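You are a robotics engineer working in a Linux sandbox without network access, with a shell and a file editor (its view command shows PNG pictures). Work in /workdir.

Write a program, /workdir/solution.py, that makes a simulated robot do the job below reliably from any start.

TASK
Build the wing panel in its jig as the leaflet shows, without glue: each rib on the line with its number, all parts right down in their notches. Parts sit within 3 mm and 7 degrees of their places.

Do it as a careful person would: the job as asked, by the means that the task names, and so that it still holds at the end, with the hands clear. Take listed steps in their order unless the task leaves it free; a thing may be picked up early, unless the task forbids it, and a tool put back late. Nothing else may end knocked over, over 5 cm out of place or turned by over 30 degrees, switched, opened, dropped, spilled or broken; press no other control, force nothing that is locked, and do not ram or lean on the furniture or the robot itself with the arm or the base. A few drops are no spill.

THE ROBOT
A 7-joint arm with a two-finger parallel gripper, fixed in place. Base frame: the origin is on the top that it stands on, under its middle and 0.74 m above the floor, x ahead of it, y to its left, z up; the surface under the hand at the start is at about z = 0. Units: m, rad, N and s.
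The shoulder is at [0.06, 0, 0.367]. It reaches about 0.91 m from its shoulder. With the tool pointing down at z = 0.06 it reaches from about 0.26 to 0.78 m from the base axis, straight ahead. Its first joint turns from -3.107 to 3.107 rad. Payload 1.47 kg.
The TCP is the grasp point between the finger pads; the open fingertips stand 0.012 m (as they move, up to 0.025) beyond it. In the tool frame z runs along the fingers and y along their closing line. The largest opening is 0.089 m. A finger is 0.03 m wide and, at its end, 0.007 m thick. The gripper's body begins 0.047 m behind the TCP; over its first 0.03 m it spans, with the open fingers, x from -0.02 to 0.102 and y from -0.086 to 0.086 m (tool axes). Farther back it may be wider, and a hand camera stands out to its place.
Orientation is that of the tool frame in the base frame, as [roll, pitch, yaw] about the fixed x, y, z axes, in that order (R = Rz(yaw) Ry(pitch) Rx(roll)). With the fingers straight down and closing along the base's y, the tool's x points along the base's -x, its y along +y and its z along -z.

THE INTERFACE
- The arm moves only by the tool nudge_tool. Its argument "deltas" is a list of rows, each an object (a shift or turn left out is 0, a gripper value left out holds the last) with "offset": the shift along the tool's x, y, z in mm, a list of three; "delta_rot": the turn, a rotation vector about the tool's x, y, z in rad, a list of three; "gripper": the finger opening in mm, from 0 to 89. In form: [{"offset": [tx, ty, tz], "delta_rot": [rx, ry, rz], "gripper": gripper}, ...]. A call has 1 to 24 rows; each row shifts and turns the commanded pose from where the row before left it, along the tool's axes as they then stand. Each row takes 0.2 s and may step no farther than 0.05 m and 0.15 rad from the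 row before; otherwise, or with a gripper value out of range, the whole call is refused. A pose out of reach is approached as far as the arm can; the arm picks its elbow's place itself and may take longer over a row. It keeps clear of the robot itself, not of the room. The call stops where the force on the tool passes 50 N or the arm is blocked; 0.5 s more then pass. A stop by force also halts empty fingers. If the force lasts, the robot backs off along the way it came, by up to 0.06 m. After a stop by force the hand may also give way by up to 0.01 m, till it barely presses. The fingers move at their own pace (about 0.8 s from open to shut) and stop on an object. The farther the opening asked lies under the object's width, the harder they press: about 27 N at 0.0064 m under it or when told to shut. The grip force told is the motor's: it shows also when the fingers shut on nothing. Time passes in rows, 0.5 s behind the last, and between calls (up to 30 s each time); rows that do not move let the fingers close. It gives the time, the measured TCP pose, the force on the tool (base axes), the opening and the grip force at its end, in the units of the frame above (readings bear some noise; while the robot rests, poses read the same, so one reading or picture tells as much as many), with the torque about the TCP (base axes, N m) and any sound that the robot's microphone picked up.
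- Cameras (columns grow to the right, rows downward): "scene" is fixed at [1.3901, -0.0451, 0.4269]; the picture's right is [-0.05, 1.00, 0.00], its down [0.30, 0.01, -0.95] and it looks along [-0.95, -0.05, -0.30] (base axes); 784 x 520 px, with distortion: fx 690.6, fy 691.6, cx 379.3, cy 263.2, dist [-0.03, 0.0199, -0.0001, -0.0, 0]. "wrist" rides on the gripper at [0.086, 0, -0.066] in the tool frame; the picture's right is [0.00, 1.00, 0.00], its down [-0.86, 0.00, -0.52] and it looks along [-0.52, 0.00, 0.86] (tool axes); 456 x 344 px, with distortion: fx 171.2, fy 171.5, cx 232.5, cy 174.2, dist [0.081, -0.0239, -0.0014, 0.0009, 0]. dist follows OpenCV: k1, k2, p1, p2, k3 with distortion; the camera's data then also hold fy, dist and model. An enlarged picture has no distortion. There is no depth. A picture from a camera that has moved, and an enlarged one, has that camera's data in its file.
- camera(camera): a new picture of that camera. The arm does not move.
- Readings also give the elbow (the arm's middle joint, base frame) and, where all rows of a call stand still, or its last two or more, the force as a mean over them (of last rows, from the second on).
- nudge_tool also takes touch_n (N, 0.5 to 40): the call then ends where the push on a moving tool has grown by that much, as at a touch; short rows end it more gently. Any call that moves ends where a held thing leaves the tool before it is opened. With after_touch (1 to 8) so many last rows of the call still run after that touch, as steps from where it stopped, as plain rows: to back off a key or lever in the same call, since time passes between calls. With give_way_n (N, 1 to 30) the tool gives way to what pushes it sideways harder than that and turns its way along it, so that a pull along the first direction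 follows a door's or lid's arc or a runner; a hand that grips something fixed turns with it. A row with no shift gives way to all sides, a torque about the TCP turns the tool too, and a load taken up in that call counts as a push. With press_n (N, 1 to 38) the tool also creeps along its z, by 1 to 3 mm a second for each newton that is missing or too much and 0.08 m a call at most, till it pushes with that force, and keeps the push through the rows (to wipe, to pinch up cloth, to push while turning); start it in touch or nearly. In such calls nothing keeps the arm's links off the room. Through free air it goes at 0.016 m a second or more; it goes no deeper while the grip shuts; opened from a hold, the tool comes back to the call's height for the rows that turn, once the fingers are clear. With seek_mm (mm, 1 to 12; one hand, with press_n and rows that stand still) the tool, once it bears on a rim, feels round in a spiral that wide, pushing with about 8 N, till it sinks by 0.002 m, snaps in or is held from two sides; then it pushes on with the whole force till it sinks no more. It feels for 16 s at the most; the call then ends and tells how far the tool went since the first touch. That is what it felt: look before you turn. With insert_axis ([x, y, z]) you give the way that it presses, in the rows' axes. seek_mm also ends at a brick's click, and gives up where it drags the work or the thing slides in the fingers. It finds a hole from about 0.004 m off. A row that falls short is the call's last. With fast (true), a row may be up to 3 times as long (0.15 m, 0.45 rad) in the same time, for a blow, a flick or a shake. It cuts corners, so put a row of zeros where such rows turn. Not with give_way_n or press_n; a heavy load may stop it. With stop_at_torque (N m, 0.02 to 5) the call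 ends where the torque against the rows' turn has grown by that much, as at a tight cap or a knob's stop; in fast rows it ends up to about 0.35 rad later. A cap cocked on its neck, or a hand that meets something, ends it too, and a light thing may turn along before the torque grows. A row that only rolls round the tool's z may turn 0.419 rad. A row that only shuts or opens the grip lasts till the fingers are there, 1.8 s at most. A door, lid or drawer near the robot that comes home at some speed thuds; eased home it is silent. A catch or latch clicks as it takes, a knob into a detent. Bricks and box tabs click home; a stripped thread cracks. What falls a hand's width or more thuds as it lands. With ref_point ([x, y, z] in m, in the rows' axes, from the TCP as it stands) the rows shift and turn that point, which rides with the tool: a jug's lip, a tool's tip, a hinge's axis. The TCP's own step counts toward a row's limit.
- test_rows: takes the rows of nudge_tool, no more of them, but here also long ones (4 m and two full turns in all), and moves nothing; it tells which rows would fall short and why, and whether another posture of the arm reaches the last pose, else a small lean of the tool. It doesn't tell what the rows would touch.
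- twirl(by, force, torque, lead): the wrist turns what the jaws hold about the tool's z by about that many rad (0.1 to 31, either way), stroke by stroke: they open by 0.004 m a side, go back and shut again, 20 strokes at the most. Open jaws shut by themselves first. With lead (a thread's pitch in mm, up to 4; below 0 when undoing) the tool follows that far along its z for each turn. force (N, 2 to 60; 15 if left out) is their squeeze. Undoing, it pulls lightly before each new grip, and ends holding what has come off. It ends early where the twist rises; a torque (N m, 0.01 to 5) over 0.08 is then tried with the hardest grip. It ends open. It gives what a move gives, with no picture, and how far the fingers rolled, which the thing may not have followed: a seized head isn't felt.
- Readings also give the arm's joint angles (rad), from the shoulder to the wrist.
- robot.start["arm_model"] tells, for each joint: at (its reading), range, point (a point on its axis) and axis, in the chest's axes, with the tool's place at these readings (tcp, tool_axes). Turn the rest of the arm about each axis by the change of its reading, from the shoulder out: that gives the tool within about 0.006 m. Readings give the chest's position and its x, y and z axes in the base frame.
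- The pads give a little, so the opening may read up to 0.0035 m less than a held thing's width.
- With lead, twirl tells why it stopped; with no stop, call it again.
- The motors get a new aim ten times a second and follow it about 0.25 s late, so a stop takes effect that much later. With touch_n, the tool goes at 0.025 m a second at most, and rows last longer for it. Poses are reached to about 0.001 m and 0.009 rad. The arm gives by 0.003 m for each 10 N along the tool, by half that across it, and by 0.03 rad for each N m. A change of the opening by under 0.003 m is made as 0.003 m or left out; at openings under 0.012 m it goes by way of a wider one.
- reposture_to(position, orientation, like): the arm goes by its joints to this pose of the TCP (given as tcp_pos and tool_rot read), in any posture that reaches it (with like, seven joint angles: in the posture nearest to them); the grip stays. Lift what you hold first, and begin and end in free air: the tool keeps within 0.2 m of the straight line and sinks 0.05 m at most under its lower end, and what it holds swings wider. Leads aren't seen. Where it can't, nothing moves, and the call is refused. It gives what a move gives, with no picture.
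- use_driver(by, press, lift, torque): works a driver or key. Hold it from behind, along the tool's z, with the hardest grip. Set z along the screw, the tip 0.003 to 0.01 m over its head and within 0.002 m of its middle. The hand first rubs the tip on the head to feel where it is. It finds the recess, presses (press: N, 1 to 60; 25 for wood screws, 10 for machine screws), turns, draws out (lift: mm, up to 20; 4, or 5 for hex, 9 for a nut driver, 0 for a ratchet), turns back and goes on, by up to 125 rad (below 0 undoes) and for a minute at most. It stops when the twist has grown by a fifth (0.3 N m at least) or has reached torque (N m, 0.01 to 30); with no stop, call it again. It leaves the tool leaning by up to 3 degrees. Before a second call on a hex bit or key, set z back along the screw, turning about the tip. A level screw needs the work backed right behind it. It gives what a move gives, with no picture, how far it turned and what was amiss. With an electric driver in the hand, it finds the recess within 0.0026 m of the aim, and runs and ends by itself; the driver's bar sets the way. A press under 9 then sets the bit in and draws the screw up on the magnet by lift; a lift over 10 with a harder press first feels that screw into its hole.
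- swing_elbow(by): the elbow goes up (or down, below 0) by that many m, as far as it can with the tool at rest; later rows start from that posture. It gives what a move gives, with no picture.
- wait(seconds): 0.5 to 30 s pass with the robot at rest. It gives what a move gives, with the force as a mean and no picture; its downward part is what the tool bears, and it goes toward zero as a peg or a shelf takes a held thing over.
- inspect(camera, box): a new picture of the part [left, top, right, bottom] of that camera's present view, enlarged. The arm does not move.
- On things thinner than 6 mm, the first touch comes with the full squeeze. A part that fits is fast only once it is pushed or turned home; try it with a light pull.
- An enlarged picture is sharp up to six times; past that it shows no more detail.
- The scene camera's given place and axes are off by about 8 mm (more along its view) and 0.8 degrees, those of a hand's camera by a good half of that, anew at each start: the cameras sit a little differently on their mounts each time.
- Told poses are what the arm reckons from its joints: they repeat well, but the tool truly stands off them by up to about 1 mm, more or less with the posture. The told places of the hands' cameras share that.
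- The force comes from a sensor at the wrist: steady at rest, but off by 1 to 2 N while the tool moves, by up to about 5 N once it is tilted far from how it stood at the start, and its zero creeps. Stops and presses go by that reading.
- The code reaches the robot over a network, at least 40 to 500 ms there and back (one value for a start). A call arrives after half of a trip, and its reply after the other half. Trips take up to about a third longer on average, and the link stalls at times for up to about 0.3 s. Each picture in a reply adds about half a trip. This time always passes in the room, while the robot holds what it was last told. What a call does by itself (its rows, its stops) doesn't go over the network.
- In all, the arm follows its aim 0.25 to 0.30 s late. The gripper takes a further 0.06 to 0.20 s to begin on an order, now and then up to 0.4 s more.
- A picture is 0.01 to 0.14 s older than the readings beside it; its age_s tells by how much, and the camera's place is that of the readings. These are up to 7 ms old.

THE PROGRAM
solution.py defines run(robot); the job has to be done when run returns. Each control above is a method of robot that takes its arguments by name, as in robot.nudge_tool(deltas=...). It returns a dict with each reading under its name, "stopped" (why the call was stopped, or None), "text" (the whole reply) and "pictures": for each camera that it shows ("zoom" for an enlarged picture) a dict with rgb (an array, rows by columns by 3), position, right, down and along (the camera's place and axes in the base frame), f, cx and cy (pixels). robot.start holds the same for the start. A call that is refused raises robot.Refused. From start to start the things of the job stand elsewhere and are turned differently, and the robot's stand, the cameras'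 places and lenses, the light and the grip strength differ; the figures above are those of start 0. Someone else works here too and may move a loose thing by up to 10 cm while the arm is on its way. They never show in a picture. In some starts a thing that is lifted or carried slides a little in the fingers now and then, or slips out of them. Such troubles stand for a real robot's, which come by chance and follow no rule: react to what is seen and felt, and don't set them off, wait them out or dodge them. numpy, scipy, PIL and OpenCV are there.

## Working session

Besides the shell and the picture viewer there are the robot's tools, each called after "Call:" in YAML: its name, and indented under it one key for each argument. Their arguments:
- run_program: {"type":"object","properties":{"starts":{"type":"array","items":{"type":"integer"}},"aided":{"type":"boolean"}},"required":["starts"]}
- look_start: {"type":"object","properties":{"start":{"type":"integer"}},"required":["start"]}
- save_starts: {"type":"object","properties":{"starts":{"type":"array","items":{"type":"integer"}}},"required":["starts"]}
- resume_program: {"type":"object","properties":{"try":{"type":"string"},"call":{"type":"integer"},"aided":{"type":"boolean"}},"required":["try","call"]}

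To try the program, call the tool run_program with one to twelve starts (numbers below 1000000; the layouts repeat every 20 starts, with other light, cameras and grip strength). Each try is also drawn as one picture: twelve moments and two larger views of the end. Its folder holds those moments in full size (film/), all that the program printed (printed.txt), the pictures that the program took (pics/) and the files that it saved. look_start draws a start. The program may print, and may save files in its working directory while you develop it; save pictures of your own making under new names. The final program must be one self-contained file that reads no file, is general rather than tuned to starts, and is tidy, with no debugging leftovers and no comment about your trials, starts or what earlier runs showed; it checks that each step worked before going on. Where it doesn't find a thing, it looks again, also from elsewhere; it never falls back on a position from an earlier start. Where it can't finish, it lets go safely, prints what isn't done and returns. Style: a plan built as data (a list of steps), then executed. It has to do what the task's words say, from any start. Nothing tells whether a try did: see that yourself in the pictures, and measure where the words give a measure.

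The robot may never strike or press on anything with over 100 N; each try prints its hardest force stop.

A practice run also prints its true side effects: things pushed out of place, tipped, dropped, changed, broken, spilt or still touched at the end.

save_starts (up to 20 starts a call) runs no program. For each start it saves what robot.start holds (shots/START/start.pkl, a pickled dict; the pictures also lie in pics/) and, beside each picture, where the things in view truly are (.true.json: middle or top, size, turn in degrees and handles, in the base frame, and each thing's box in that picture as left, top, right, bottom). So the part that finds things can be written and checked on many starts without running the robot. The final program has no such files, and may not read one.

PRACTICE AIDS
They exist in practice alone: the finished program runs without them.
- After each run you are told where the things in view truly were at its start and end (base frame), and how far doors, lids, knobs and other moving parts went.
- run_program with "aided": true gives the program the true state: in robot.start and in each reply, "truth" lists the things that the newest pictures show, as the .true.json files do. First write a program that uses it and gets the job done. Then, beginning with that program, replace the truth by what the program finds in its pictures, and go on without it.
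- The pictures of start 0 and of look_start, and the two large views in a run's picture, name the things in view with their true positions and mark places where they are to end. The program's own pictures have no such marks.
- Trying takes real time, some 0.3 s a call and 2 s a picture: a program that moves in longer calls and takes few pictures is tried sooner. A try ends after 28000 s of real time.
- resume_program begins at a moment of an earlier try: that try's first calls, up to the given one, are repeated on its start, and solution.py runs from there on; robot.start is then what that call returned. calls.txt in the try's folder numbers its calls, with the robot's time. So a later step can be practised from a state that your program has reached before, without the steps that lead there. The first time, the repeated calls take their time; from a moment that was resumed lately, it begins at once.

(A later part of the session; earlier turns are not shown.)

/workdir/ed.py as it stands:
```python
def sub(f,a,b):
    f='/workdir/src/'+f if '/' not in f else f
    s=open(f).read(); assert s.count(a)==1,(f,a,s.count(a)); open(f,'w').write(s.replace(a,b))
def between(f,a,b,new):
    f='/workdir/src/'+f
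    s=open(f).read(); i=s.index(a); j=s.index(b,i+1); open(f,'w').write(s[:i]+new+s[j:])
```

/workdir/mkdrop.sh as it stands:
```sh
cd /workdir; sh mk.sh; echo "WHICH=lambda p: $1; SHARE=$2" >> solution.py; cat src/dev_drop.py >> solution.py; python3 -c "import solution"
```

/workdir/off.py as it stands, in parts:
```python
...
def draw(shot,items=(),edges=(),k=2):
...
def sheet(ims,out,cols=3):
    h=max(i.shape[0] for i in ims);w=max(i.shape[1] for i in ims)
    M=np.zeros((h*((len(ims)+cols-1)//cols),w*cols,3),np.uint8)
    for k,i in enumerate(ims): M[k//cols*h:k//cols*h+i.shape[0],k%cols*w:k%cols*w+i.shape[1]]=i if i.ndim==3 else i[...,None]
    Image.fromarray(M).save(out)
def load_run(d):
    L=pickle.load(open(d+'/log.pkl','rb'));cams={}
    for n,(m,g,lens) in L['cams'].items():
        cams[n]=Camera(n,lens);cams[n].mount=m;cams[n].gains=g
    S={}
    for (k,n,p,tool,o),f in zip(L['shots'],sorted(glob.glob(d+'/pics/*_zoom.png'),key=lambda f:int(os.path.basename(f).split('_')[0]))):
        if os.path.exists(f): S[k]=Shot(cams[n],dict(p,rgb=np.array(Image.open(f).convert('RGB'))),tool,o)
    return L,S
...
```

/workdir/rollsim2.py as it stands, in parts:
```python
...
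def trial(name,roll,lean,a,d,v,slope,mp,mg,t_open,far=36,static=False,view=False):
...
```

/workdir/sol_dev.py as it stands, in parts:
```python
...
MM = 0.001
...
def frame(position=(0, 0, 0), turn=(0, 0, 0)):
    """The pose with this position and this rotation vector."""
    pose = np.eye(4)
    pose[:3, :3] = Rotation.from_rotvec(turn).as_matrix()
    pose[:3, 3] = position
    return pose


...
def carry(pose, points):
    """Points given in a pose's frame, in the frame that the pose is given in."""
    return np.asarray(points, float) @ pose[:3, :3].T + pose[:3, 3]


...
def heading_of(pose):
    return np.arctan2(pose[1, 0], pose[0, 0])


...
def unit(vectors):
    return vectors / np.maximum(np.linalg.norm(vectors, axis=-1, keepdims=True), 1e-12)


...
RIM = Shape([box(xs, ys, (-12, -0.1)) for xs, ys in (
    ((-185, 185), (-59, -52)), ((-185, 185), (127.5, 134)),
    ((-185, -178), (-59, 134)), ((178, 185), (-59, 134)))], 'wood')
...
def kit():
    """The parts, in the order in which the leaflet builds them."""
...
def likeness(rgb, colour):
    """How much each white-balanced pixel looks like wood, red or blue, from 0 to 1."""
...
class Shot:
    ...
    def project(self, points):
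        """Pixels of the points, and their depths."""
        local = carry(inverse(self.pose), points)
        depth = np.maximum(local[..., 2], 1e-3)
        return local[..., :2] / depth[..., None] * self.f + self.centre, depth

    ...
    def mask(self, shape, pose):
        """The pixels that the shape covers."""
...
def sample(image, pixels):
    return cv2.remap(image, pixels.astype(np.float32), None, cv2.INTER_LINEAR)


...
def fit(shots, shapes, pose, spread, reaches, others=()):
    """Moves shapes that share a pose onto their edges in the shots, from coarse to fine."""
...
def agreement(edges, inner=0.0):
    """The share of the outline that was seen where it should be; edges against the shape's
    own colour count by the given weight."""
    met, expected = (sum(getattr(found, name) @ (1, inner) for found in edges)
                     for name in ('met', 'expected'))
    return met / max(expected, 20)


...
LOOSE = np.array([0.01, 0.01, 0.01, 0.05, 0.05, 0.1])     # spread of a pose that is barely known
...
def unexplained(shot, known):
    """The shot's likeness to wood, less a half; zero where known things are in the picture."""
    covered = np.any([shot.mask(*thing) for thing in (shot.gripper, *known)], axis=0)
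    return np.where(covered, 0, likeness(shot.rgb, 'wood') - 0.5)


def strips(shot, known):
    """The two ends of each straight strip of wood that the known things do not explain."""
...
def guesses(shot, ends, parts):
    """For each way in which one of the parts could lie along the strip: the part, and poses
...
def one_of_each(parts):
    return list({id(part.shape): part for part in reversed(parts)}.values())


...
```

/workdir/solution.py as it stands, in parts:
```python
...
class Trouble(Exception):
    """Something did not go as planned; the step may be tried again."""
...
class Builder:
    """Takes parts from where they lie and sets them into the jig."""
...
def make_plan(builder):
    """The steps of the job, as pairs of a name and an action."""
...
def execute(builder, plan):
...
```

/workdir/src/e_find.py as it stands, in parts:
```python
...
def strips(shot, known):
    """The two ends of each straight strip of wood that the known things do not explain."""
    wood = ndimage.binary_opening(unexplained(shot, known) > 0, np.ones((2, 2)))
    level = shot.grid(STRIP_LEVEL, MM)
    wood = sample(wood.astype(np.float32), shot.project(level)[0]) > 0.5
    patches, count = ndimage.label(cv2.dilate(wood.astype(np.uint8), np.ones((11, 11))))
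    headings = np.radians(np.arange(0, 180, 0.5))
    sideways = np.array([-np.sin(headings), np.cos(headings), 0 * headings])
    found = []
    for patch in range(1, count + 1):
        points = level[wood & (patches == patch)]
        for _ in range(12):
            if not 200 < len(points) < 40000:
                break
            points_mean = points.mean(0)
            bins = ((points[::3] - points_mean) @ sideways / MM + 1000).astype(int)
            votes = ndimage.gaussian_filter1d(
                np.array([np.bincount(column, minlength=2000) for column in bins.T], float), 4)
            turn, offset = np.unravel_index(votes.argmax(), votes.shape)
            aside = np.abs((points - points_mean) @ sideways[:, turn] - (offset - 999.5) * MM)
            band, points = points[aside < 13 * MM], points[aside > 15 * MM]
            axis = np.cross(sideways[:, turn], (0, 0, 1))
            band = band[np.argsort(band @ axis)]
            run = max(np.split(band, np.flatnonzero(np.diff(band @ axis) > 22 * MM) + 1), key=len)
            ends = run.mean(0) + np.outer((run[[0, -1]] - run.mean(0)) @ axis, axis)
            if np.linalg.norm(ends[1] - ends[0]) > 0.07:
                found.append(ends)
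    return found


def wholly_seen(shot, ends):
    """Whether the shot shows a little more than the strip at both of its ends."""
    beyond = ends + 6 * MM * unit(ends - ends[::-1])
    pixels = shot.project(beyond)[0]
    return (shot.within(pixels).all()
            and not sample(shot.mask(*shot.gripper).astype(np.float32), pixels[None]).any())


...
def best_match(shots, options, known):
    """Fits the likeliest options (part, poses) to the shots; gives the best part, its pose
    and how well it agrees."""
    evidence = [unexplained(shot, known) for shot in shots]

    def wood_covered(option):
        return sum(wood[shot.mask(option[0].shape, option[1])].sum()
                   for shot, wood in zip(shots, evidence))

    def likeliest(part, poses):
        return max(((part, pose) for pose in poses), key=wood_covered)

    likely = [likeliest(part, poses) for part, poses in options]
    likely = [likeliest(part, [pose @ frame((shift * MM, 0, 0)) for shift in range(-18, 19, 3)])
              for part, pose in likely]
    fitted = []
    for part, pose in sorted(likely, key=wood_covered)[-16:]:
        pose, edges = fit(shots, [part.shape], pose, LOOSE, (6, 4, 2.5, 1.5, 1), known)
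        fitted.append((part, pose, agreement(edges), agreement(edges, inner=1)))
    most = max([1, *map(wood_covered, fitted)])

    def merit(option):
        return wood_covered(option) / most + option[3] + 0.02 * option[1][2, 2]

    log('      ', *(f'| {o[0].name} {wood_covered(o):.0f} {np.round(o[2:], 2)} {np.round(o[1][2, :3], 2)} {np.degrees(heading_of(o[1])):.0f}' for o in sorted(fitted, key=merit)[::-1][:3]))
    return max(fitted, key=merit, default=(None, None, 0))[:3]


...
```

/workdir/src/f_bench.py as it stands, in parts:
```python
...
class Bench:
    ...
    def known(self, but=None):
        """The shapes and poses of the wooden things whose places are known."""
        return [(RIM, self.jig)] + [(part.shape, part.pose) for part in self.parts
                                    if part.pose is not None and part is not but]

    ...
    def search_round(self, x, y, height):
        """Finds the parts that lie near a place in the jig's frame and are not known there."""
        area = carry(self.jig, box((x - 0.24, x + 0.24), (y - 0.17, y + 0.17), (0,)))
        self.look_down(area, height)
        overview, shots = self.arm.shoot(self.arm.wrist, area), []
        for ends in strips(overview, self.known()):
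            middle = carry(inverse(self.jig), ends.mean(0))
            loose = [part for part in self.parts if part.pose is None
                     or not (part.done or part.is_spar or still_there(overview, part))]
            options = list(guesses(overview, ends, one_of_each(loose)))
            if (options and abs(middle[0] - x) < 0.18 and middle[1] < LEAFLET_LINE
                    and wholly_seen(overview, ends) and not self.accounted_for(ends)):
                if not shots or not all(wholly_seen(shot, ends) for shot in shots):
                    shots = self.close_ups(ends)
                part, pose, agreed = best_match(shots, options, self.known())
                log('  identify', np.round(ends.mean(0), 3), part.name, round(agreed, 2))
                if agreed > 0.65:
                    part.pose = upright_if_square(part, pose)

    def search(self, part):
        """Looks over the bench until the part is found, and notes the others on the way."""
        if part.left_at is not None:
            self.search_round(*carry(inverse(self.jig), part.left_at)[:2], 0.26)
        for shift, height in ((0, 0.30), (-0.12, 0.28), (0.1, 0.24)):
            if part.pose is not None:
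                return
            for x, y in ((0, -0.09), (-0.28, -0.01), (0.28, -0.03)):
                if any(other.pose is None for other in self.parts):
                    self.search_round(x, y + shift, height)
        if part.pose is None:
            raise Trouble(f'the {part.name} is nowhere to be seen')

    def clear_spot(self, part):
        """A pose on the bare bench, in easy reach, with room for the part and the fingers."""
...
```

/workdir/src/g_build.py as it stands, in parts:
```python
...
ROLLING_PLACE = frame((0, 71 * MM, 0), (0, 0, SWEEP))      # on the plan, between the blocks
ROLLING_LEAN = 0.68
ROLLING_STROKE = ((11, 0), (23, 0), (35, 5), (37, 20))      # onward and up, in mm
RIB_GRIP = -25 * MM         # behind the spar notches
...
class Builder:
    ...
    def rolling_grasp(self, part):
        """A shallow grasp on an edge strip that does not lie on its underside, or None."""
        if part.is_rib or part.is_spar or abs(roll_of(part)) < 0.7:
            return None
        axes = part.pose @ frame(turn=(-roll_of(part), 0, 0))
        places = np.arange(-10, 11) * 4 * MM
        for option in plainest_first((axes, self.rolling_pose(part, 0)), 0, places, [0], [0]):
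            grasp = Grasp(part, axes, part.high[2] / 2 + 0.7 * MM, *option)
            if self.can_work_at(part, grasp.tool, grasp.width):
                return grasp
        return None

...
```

View /workdir/runs/026_start3/film.png

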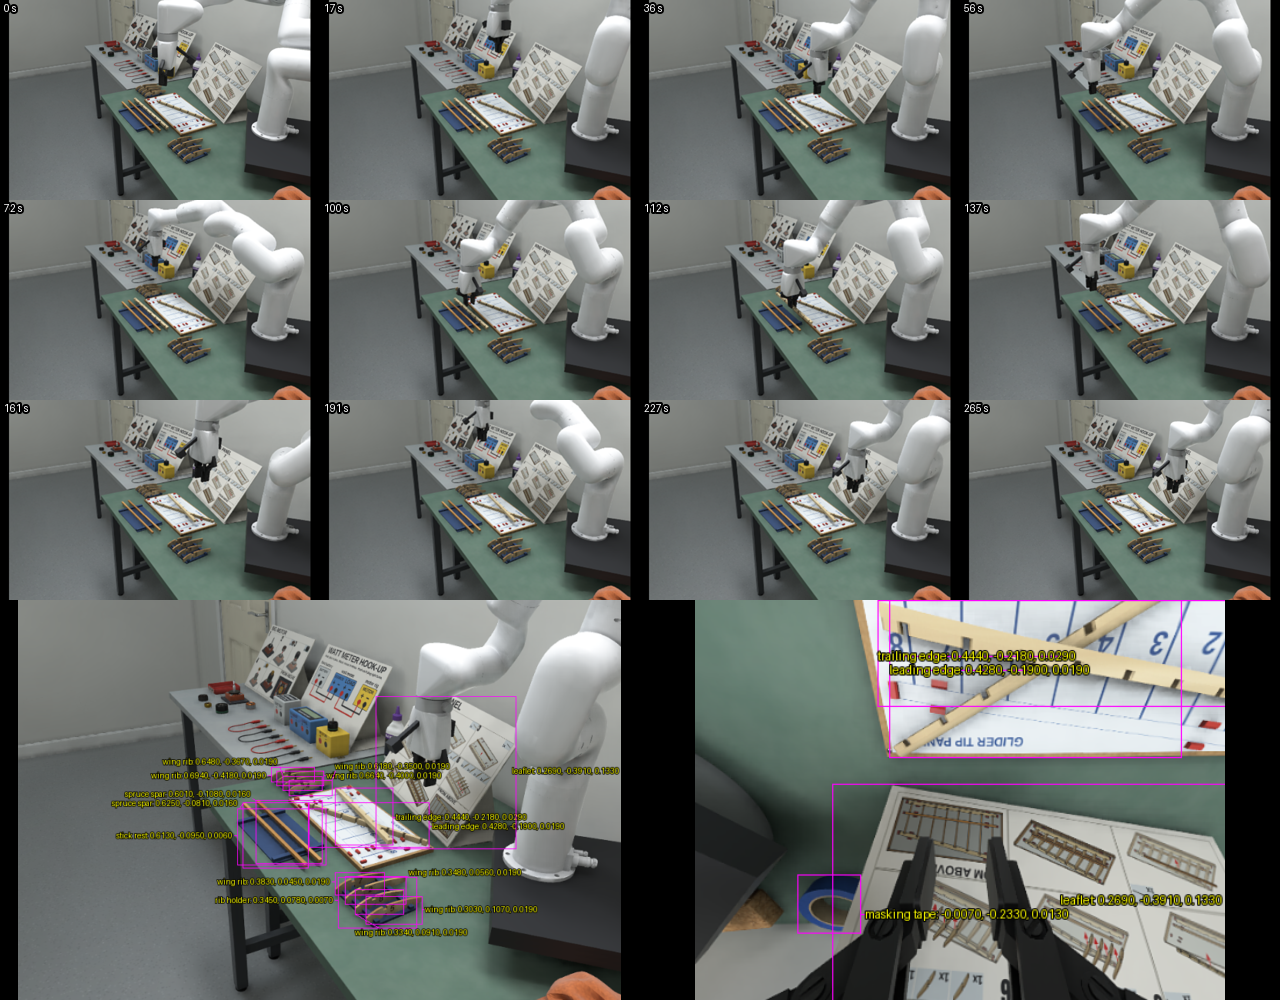

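```bash
cd /workdir && cat > t16.py <<'E'
from off import *
L,S=load_run('runs/026_start3');print(list(S)[:16])
parts=kit();known=[(RIM,L['jig'])]
ov=S[22]
for ends in strips(ov,known): print(np.round(ends,3).tolist(),np.linalg.norm(ends[1]-ends[0]))
ends=strips(ov,known)[0]
shots=[S[k] for k in (24,25,27,28)]
options=list(guesses(ov,ends,one_of_each(parts)))
evidence = [unexplained(shot, known) for shot in shots]
def wood_covered(option):
    return sum(wood[shot.mask(option[0].shape, option[1])].sum() for shot, wood in zip(shots, evidence))
def likeliest(part, poses): return max(((part, pose) for pose in poses), key=wood_covered)
likely = [likeliest(part, poses) for part, poses in options]
likely = [likeliest(part, [pose @ frame((shift * MM, 0, 0)) for shift in range(-18, 19, 3)]) for part, pose in likely]
ims=[]
for part,p0 in sorted(likely,key=wood_covered)[::-1]:
    pose, edges = fit(shots, [part.shape], p0, LOOSE, (6, 4, 2.5, 1.5, 1), known)
    print(part.name,round(np.degrees(np.arctan2(p0[2,1],p0[2,2]))),round(np.degrees(heading_of(p0))),round(wood_covered((part,p0))),np.round(carry(p0,part.middle),3),'->',round(np.degrees(np.arctan2(pose[2,1],pose[2,2]))),round(wood_covered((part,pose))),np.round(carry(pose,part.middle),3),round(agreement(edges),2),round(agreement(edges,1),2))
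p=parts[0];true=frame((0.419,-0.196,0.012),(0,0,np.radians(-21)))
pose,edges=fit(shots,[p.shape],true,LOOSE,(6,4,2.5,1.5,1),known);print('true',wood_covered((p,pose)),agreement(edges),agreement(edges,1),np.round(carry(pose,p.middle),3))
sheet([draw(s,[(p.shape,pose)],k=1) for s in shots],'tmp/a.png',2)
E
python3 t16.py
```

```text
[4, 6, 9, 11, 13, 15, 17, 19, 20, 22, 24, 25, 27, 28, 30, 31]
[[0.618, -0.455, 0.018], [0.719, -0.337, 0.018]] 0.15576598849123172
[[0.657, -0.46, 0.018], [0.745, -0.361, 0.018]] 0.1318808962254538
[[0.608, -0.415, 0.018], [0.692, -0.316, 0.018]] 0.13005256930678885
[[0.573, -0.401, 0.018], [0.666, -0.294, 0.018]] 0.1418019096095893
[[0.277, -0.253, 0.018], [0.229, -0.185, 0.018]] 0.08381430007806583
[[0.257, -0.264, 0.018], [0.209, -0.196, 0.018]] 0.08372515917237763
[[0.571, -0.253, 0.018], [0.289, -0.145, 0.018]] 0.30283167814433287
[[0.701, -0.246, 0.018], [0.454, -0.024, 0.018]] 0.33202975228546466
[[0.724, -0.217, 0.018], [0.481, 0.002, 0.018]] 0.32719780960271555
[[0.748, -0.19, 0.018], [0.505, 0.028, 0.018]] 0.32652867899635674
[[0.301, 0.0, 0.018], [0.397, 0.115, 0.018]] 0.1499259783220228
[[0.344, -0.0, 0.018], [0.423, 0.092, 0.018]] 0.12137470257055731
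[[0.296, 0.051, 0.018], [0.374, 0.135, 0.018]] 0.11462733248607203
[[0.259, 0.06, 0.018], [0.333, 0.128, 0.018]] 0.10089090513652195
rib 1 -90 -131 0 [ 0.682 -0.398  0.002] -> -90 0 [ 0.682 -0.398  0.002] 0.0 0.0
rib 1 180 -131 0 [ 0.681 -0.388  0.013] -> 180 0 [ 0.681 -0.388  0.013] 0.0 0.0
rib 1 90 -131 0 [ 0.682 -0.398  0.002] -> 90 0 [ 0.682 -0.398  0.002] 0.0 0.0
rib 1 0 -131 0 [ 0.681 -0.388  0.013] -> 0 0 [ 0.681 -0.388  0.013] 0.0 0.0
rib 1 -90 49 0 [ 0.659 -0.425  0.002] -> -90 0 [ 0.659 -0.425  0.002] 0.0 0.0
rib 1 180 49 0 [ 0.657 -0.415  0.013] -> 180 0 [ 0.657 -0.415  0.013] 0.0 0.0
rib 1 90 49 0 [ 0.659 -0.425  0.002] -> 90 0 [ 0.659 -0.425  0.002] 0.0 0.0
rib 1 0 49 0 [ 0.657 -0.415  0.013] -> 0 0 [ 0.657 -0.415  0.013] 0.0 0.0
rib 2 -90 -131 0 [ 0.682 -0.398  0.002] -> -90 0 [ 0.682 -0.398  0.002] 0.0 0.0
rib 2 180 -131 0 [ 0.681 -0.388  0.013] -> 180 0 [ 0.681 -0.388  0.013] 0.0 0.0
rib 2 90 -131 0 [ 0.682 -0.398  0.002] -> 90 0 [ 0.682 -0.398  0.002] 0.0 0.0
rib 2 0 -131 0 [ 0.681 -0.388  0.013] -> 0 0 [ 0.681 -0.388  0.013] 0.0 0.0
rib 2 -90 49 0 [ 0.659 -0.425  0.002] -> -90 0 [ 0.659 -0.425  0.002] 0.0 0.0
rib 2 180 49 0 [ 0.657 -0.415  0.013] -> 180 0 [ 0.657 -0.415  0.013] 0.0 0.0
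rib 2 90 49 0 [ 0.659 -0.425  0.002] -> 90 0 [ 0.659 -0.425  0.002] 0.0 0.0
rib 2 0 49 0 [ 0.657 -0.415  0.013] -> 0 0 [ 0.657 -0.415  0.013] 0.0 0.0
rib 3 -90 -131 0 [ 0.682 -0.398  0.002] -> -90 0 [ 0.682 -0.398  0.002] 0.0 0.0
rib 3 180 -131 0 [ 0.681 -0.388  0.013] -> 180 0 [ 0.681 -0.388  0.013] 0.0 0.0
rib 3 90 -131 0 [ 0.682 -0.398  0.002] -> 90 0 [ 0.682 -0.398  0.002] 0.0 0.0
rib 3 0 -131 0 [ 0.681 -0.388  0.013] -> 0 0 [ 0.681 -0.388  0.013] 0.0 0.0
rib 3 -90 49 0 [ 0.659 -0.425  0.002] -> -90 0 [ 0.659 -0.425  0.002] 0.0 0.0
rib 3 180 49 0 [ 0.657 -0.415  0.013] -> 180 0 [ 0.657 -0.415  0.013] 0.0 0.0
rib 3 90 49 0 [ 0.659 -0.425  0.002] -> 90 0 [ 0.659 -0.425  0.002] 0.0 0.0
rib 3 0 49 0 [ 0.657 -0.415  0.013] -> 0 0 [ 0.657 -0.415  0.013] 0.0 0.0
true 26699.434 0.9601990049751243 0.9650092081031307 [ 0.42  -0.196  0.019]
```

View /workdir/tmp/a.png

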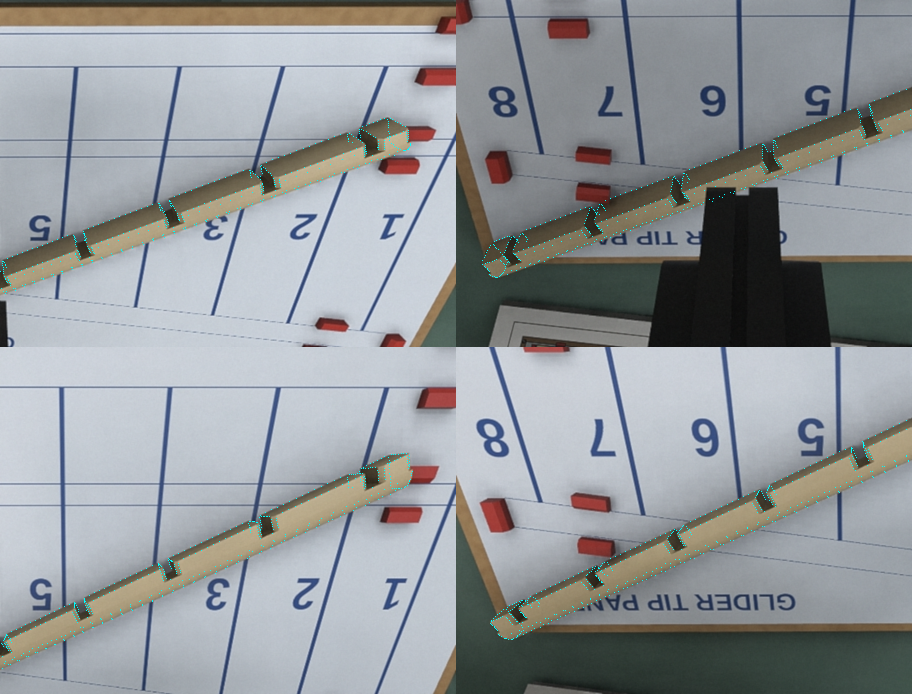

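```bash
cd /workdir && sed -i 's/^ends=strips(ov,known)\[0\]/ends=strips(ov,known)[6]/; /^for ends in/d' t16.py && python3 t16.py | grep -v spar | head -36
```

```text
[4, 6, 9, 11, 13, 15, 17, 19, 20, 22, 24, 25, 27, 28, 30, 31]
trailing edge 90 159 25426 [ 0.419 -0.195  0.018] -> 91 25870 [ 0.42  -0.195  0.018] 0.8 0.7
trailing edge 0 159 25076 [ 0.419 -0.195  0.018] -> -3 25930 [ 0.42  -0.196  0.018] 0.82 0.73
trailing edge 165 -21 24999 [ 0.419 -0.194  0.019] -> 165 25984 [ 0.419 -0.195  0.018] 0.73 0.61
trailing edge 180 -21 24916 [ 0.419 -0.195  0.018] -> -178 25036 [ 0.419 -0.196  0.017] 0.68 0.69
trailing edge -90 159 24739 [ 0.419 -0.195  0.018] -> -92 25296 [ 0.42  -0.196  0.017] 0.75 0.63
trailing edge 180 159 24717 [ 0.419 -0.195  0.018] -> 180 25066 [ 0.42  -0.196  0.017] 0.62 0.5
trailing edge -90 -21 24415 [ 0.419 -0.195  0.018] -> -83 25822 [ 0.419 -0.195  0.018] 0.58 0.66
leading edge -165 159 24380 [ 0.42  -0.197  0.014] -> -162 25679 [ 0.42  -0.196  0.018] 0.64 0.55
leading edge 115 159 24358 [ 0.42  -0.197  0.015] -> 109 25531 [ 0.421 -0.197  0.015] 0.81 0.55
trailing edge 90 -21 24305 [ 0.419 -0.195  0.018] -> 92 25467 [ 0.419 -0.195  0.018] 0.76 0.76
leading edge 165 -21 24266 [ 0.42  -0.197  0.014] -> 166 25242 [ 0.421 -0.198  0.014] 0.42 0.35
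trailing edge 115 -21 24191 [ 0.42  -0.198  0.014] -> 111 25756 [ 0.418 -0.196  0.017] 0.84 0.68
trailing edge 140 -21 23870 [ 0.417 -0.196  0.014] -> 141 23495 [ 0.418 -0.197  0.013] 0.63 0.53
trailing edge 115 159 23842 [ 0.42  -0.194  0.02 ] -> 109 23434 [ 0.42  -0.198  0.016] 0.54 0.48
trailing edge 0 -21 23808 [ 0.419 -0.195  0.018] -> -3 24610 [ 0.419 -0.196  0.017] 0.62 0.55
trailing edge -165 159 23626 [ 0.419 -0.198  0.013] -> -167 25444 [ 0.419 -0.196  0.017] 0.52 0.47
leading edge 180 -21 23558 [ 0.419 -0.194  0.019] -> -180 25196 [ 0.42  -0.195  0.016] 0.63 0.5
leading edge 90 159 23249 [ 0.419 -0.195  0.019] -> 91 24486 [ 0.42  -0.194  0.018] 0.67 0.61
trailing edge 165 159 23163 [ 0.419 -0.198  0.013] -> 166 24081 [ 0.42  -0.195  0.018] 0.5 0.55
trailing edge -165 -21 22987 [ 0.419 -0.198  0.013] -> -169 24134 [ 0.418 -0.196  0.017] 0.7 0.69
leading edge 0 -21 22351 [ 0.419 -0.198  0.013] -> -1 26702 [ 0.42  -0.196  0.019] 0.96 0.97
leading edge -165 -21 22294 [ 0.42  -0.194  0.02 ] -> -165 24202 [ 0.42  -0.194  0.017] 0.51 0.55
trailing edge 140 159 22195 [ 0.42  -0.198  0.014] -> 136 22131 [ 0.422 -0.195  0.022] 0.66 0.54
leading edge -90 159 21994 [ 0.422 -0.199  0.013] -> -91 26020 [ 0.419 -0.196  0.019] 0.95 0.91
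leading edge 140 -21 21900 [ 0.42  -0.197  0.016] -> 134 21047 [ 0.42  -0.194  0.02 ] 0.4 0.31
leading edge 180 159 21531 [ 0.419 -0.198  0.013] -> -180 22990 [ 0.42  -0.196  0.018] 0.68 0.81
leading edge 0 159 21328 [ 0.422 -0.199  0.013] -> 5 22885 [ 0.422 -0.198  0.014] 0.54 0.51
leading edge -90 -21 21027 [ 0.422 -0.199  0.013] -> -99 23477 [ 0.42  -0.195  0.02 ] 0.69 0.68
leading edge 90 -21 20989 [ 0.422 -0.199  0.013] -> 81 22975 [ 0.421 -0.197  0.015] 0.63 0.45
leading edge 165 159 20427 [ 0.42  -0.197  0.014] -> 168 20982 [ 0.419 -0.197  0.018] 0.59 0.43
leading edge 140 159 20380 [ 0.42  -0.201  0.01 ] -> 138 22148 [ 0.419 -0.198  0.014] 0.65 0.38
leading edge 115 -21 19661 [ 0.423 -0.202  0.009] -> 121 21194 [ 0.42  -0.2    0.013] 0.36 0.25
true 26699.434 0.9601990049751243 0.9650092081031307 [ 0.42  -0.196  0.019]
```

```bash
cd /workdir && cat > t17.py <<'E'
from rollsim2 import *
R=((11,0),(23,0),(35,5),(37,20))
def job(p):
    mp,mg=p;out=[]
    for roll in (-1e-3,1e-3,180):
        for lean,a in ((.68,5.1),(.7,6.2),(.7,7.3)):
            out.append(sum(trial('TE',roll,lean,a,3.5,R,2,mp,mg,t)>35 for t in (.07,.12,.17,.22)))
    return p,np.array(out).reshape(3,3).tolist()
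if __name__=='__main__':
    with Pool(2) as P:
        for r in P.map(job,list(itertools.product((.4,.6,.8,1.1,1.5),(.2,.3,.45,.7)))): print(r)
E
python3 t17.py
```

```text
((0.4, 0.2), [[0, 2, 2], [0, 3, 3], [0, 3, 3]])
((0.4, 0.3), [[0, 3, 3], [3, 4, 3], [3, 4, 4]])
((0.4, 0.45), [[0, 3, 3], [4, 4, 4], [4, 4, 4]])
((0.4, 0.7), [[0, 3, 3], [4, 4, 4], [4, 4, 4]])
((0.6, 0.2), [[0, 0, 2], [0, 2, 3], [0, 3, 3]])
((0.6, 0.3), [[0, 3, 3], [0, 4, 3], [1, 4, 4]])
((0.6, 0.45), [[0, 3, 3], [4, 4, 4], [4, 4, 4]])
((0.6, 0.7), [[0, 3, 3], [4, 4, 4], [4, 4, 4]])
((0.8, 0.2), [[0, 0, 1], [0, 2, 2], [0, 2, 3]])
((0.8, 0.3), [[0, 3, 3], [0, 4, 4], [0, 4, 4]])
((0.8, 0.45), [[0, 3, 3], [4, 4, 4], [4, 4, 4]])
((0.8, 0.7), [[0, 3, 3], [4, 4, 4], [4, 4, 4]])
((1.1, 0.2), [[0, 0, 0], [0, 0, 3], [0, 2, 3]])
((1.1, 0.3), [[0, 3, 3], [0, 4, 3], [1, 4, 4]])
((1.1, 0.45), [[0, 3, 3], [4, 4, 4], [4, 4, 4]])
((1.1, 0.7), [[0, 3, 3], [4, 4, 4], [4, 4, 4]])
((1.5, 0.2), [[0, 0, 1], [0, 1, 2], [0, 3, 3]])
((1.5, 0.3), [[0, 3, 3], [0, 4, 3], [1, 4, 4]])
((1.5, 0.45), [[0, 3, 3], [4, 4, 3], [4, 4, 4]])
((1.5, 0.7), [[0, 3, 3], [4, 4, 4], [4, 4, 4]])
```

```bash
cd /workdir && cat > t18.py <<'E'
from rollsim2 import *
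CASES=[('LE',-90),('LE',90),('LE',165),('TE',-90),('TE',90),('TE',180),('TE',180),('TE',-180)]
def job(p):
    rng=np.random.default_rng(1);out=[]
    for name,roll in CASES:
        n=0
        for k in range(6):
            x=trial(name,roll,p[0],p[1]+rng.uniform(-.8,.8),3.4,p[2],p[3],rng.uniform(.9,1.5),rng.uniform(.17,.28),rng.uniform(.06,.22))
            n+= abs(x-abs(roll))<10 if abs(roll)==90 else x>35
        out.append(int(n))
    return p,out
RS=[(((11,0),(23,0),(35,5),(37,20)),2),(((18,0),(36,0),(38,14)),1),(((6,0),(30,0),(38,10)),2),(((24,0),(38,6),(38,20)),1),(((10,0),(22,2),(34,7),(37,20)),2),(((8,0),(24,3),(38,9),(38,20)),2),(((36,0),(38,14)),1),(((36,3),(38,14)),1),(((6,0),(14,0),(22,2),(30,5),(36,9),(37,20)),2),(((4,0),(8,0),(14,2),(20,4),(26,6),(36,10),(37,20)),1),(((4,0),(36,0),(38,14)),2)]
if __name__=='__main__':
    ps=[(l,a,*r) for l,a in ((.6,5.5),(.68,6.2),(.74,6.6),(.78,7),(.82,7.5),(.87,8)) for r in RS]
    with Pool(2) as P:
        for p,o in sorted(P.map(job,ps),key=lambda r:-sum(r[1]))[:22]: print(p,o,sum(o))
E
python3 t18.py
```

```text
(0.68, 6.2, ((18, 0), (36, 0), (38, 14)), 1) [5, 6, 6, 6, 6, 4, 4, 0] 37
(0.74, 6.6, ((11, 0), (23, 0), (35, 5), (37, 20)), 2) [4, 6, 6, 6, 6, 4, 5, 0] 37
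(0.74, 6.6, ((18, 0), (36, 0), (38, 14)), 1) [4, 6, 4, 6, 6, 5, 6, 0] 37
(0.74, 6.6, ((24, 0), (38, 6), (38, 20)), 1) [4, 6, 4, 6, 6, 5, 6, 0] 37
(0.74, 6.6, ((4, 0), (36, 0), (38, 14)), 2) [3, 6, 6, 6, 6, 6, 4, 0] 37
(0.78, 7, ((24, 0), (38, 6), (38, 20)), 1) [3, 6, 4, 6, 6, 6, 6, 0] 37
(0.68, 6.2, ((11, 0), (23, 0), (35, 5), (37, 20)), 2) [4, 6, 6, 6, 6, 4, 4, 0] 36
(0.68, 6.2, ((6, 0), (30, 0), (38, 10)), 2) [4, 6, 6, 6, 6, 4, 4, 0] 36
(0.68, 6.2, ((24, 0), (38, 6), (38, 20)), 1) [4, 6, 6, 6, 6, 4, 4, 0] 36
(0.68, 6.2, ((36, 0), (38, 14)), 1) [4, 6, 6, 6, 6, 4, 4, 0] 36
(0.74, 6.6, ((6, 0), (30, 0), (38, 10)), 2) [3, 6, 6, 6, 6, 5, 4, 0] 36
(0.74, 6.6, ((36, 0), (38, 14)), 1) [3, 6, 5, 6, 6, 6, 4, 0] 36
(0.78, 7, ((36, 0), (38, 14)), 1) [3, 6, 5, 6, 6, 6, 4, 0] 36
(0.82, 7.5, ((36, 0), (38, 14)), 1) [4, 6, 3, 6, 6, 5, 6, 0] 36
(0.68, 6.2, ((4, 0), (36, 0), (38, 14)), 2) [4, 6, 6, 6, 6, 4, 3, 0] 35
(0.82, 7.5, ((18, 0), (36, 0), (38, 14)), 1) [4, 6, 2, 6, 6, 4, 6, 0] 34
(0.82, 7.5, ((24, 0), (38, 6), (38, 20)), 1) [4, 6, 3, 6, 6, 4, 5, 0] 34
(0.74, 6.6, ((6, 0), (14, 0), (22, 2), (30, 5), (36, 9), (37, 20)), 2) [4, 4, 6, 6, 6, 4, 3, 0] 33
(0.78, 7, ((18, 0), (36, 0), (38, 14)), 1) [2, 6, 2, 6, 6, 5, 6, 0] 33
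(0.78, 7, ((6, 0), (30, 0), (38, 10)), 2) [2, 6, 0, 6, 6, 6, 6, 0] 32
(0.82, 7.5, ((6, 0), (30, 0), (38, 10)), 2) [4, 6, 0, 6, 6, 5, 5, 0] 32
(0.82, 7.5, ((4, 0), (36, 0), (38, 14)), 2) [4, 6, 0, 5, 6, 4, 6, 0] 31
```

```bash
cd /workdir && python3 - <<'E'
from ed import *
sub('g_build.py',"ROLLING_LEAN = 0.68\n","ROLLING_LEAN = 0.73\n")
sub('g_build.py',"part.high[2] / 2 + 0.7 * MM","7.6 * MM")
sub('e_find.py','''    """Fits the likeliest options (part, poses) to the shots; gives the best part, its pose
    and how well it agrees."""''','''    """Fits the options (part, poses) to the shots; gives the best part, its pose and how well
    it agrees."""''')
between('e_find.py','    likely = [likeliest(part, poses) for','        fitted.append','''    fitted = []
    for part, poses in options:
        pose = likeliest(part, poses)
        pose = likeliest(part, [pose @ frame((shift * MM, 0, 0)) for shift in range(-18, 19, 3)])
        pose, edges = fit(shots, [part.shape], pose, LOOSE, (6, 4, 2.5, 1.5, 1), known)
''')
sub('e_find.py',"        return max(((part, pose) for pose in poses), key=wood_covered)","        return max(poses, key=lambda pose: wood_covered((part, pose)))")
sub('e_find.py','''def wholly_seen(''','''def traced_on(shot, ends):
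    """The strip drawn out at both ends as far as the shot shows wood, known or not."""
    wood = likeness(shot.rgb, 'wood')
    steps = np.arange(0, 0.26, MM)[:, None]
    farthest = []
    for end, outward in zip(ends, unit(ends - ends[::-1])):
        line = end + steps * outward
        bare = sample(wood, shot.project(line)[0][None])[0] < 0.5
        farthest.append(line[ndimage.binary_opening(bare, np.ones(8)).argmax()])
    return np.array(farthest)


def wholly_seen(''')
sub('f_bench.py',"        for ends in strips(overview, self.known()):\n","        found = strips(overview, self.known())\n        for ends in found + [traced_on(overview, ends) for ends in found]:\n")
E
cat > t16.py <<'E'
from off import *
L,S=load_run('runs/026_start3')
parts=kit();known=[(RIM,L['jig'])]
ov=S[22]
for ends in strips(ov,known): print(np.round(ends.mean(0),3),np.linalg.norm(ends[1]-ends[0]).round(3),np.linalg.norm(np.diff(traced_on(ov,ends),axis=0)).round(3))
ends=strips(ov,known)[6]
shots=[S[k] for k in (24,25,27,28)]
t=time.time();options=list(guesses(ov,ends,one_of_each(parts)));r=best_match(shots,options,known);print(len(options),time.time()-t,r[0].name,r[2])
k=[k for k in S if k>98][0];ov=S[k];known.append((parts[2].shape,L['parts']['trailing edge']))
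for ends in strips(ov,known): print(np.round(ends.mean(0),3),np.linalg.norm(ends[1]-ends[0]).round(3),np.linalg.norm(np.diff(traced_on(ov,ends),axis=0)).round(3))
E
python3 t16.py
```

```text
[ 0.668 -0.396  0.018] 0.156 0.162
[ 0.701 -0.41   0.018] 0.132 0.148
[ 0.65  -0.366  0.018] 0.13 0.131
[ 0.62  -0.348  0.018] 0.142 0.142
[ 0.253 -0.219  0.018] 0.084 0.106
[ 0.233 -0.23   0.018] 0.084 0.108
[ 0.43  -0.199  0.018] 0.303 0.332
[ 0.577 -0.135  0.018] 0.332 0.332
[ 0.602 -0.108  0.018] 0.327 0.328
[ 0.626 -0.081  0.018] 0.327 0.328
[0.349 0.058 0.018] 0.15 0.152
[0.384 0.046 0.018] 0.121 0.122
[0.335 0.093 0.018] 0.115 0.116
[0.296 0.094 0.018] 0.101 0.102
       | leading edge 26702 [0.96 0.97] [-0.   -0.01  1.  ] -21 | leading edge 26020 [0.95 0.91] [-0.   -1.   -0.02] 159 | trailing edge 25930 [0.82 0.73] [ 0.   -0.06  1.  ] 159
33 4.196678400039673 leading edge 0.9601990049751243
[ 0.668 -0.396  0.018] 0.156 0.162
[ 0.701 -0.41   0.018] 0.131 0.148
[ 0.649 -0.365  0.018] 0.129 0.13
[ 0.62  -0.347  0.018] 0.142 0.143
[ 0.499 -0.209  0.018] 0.176 0.335
[ 0.602 -0.107  0.018] 0.326 0.327
[ 0.626 -0.081  0.018] 0.327 0.327
[ 0.342 -0.163  0.018] 0.106 0.203
[0.349 0.058 0.018] 0.151 0.153
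[0.384 0.046 0.018] 0.121 0.121
[0.334 0.092 0.018] 0.115 0.115
[0.296 0.094 0.018] 0.099 0.1
```

```bash
cd /workdir && python3 - <<'E'
from ed import *
sub('f_bench.py',"        found = strips(overview, self.known())\n        for ends in found + [traced_on(overview, ends) for ends in found]:\n","        for ends in strips(overview, self.known()):\n")
sub('e_find.py','''                found.append(ends)
    return found
''','''                found.append(ends)
    whole = [traced_on(shot, ends) for ends in found]
    return found + [ends for ends, piece in zip(whole, found) if np.abs(ends - piece).max() > 0.02]
''')
sub('f_bench.py','''        if part.pose is None:
            raise Trouble(f'the {part.name} is nowhere to be seen')''','''        if part.pose is None:
            for other in self.parts:        # one of them may have been mistaken for it
                other.pose = other.pose if other.done else None
            raise Trouble(f'the {part.name} is nowhere to be seen')''')
E
sh mkdrop.sh "not p.is_rib" 1.0
cat >> solution.py <<'E'
def _run(robot):
    b=Builder(robot);plan=make_plan(b);execute(b,plan[:5])
E
```

```text
(no output)
```

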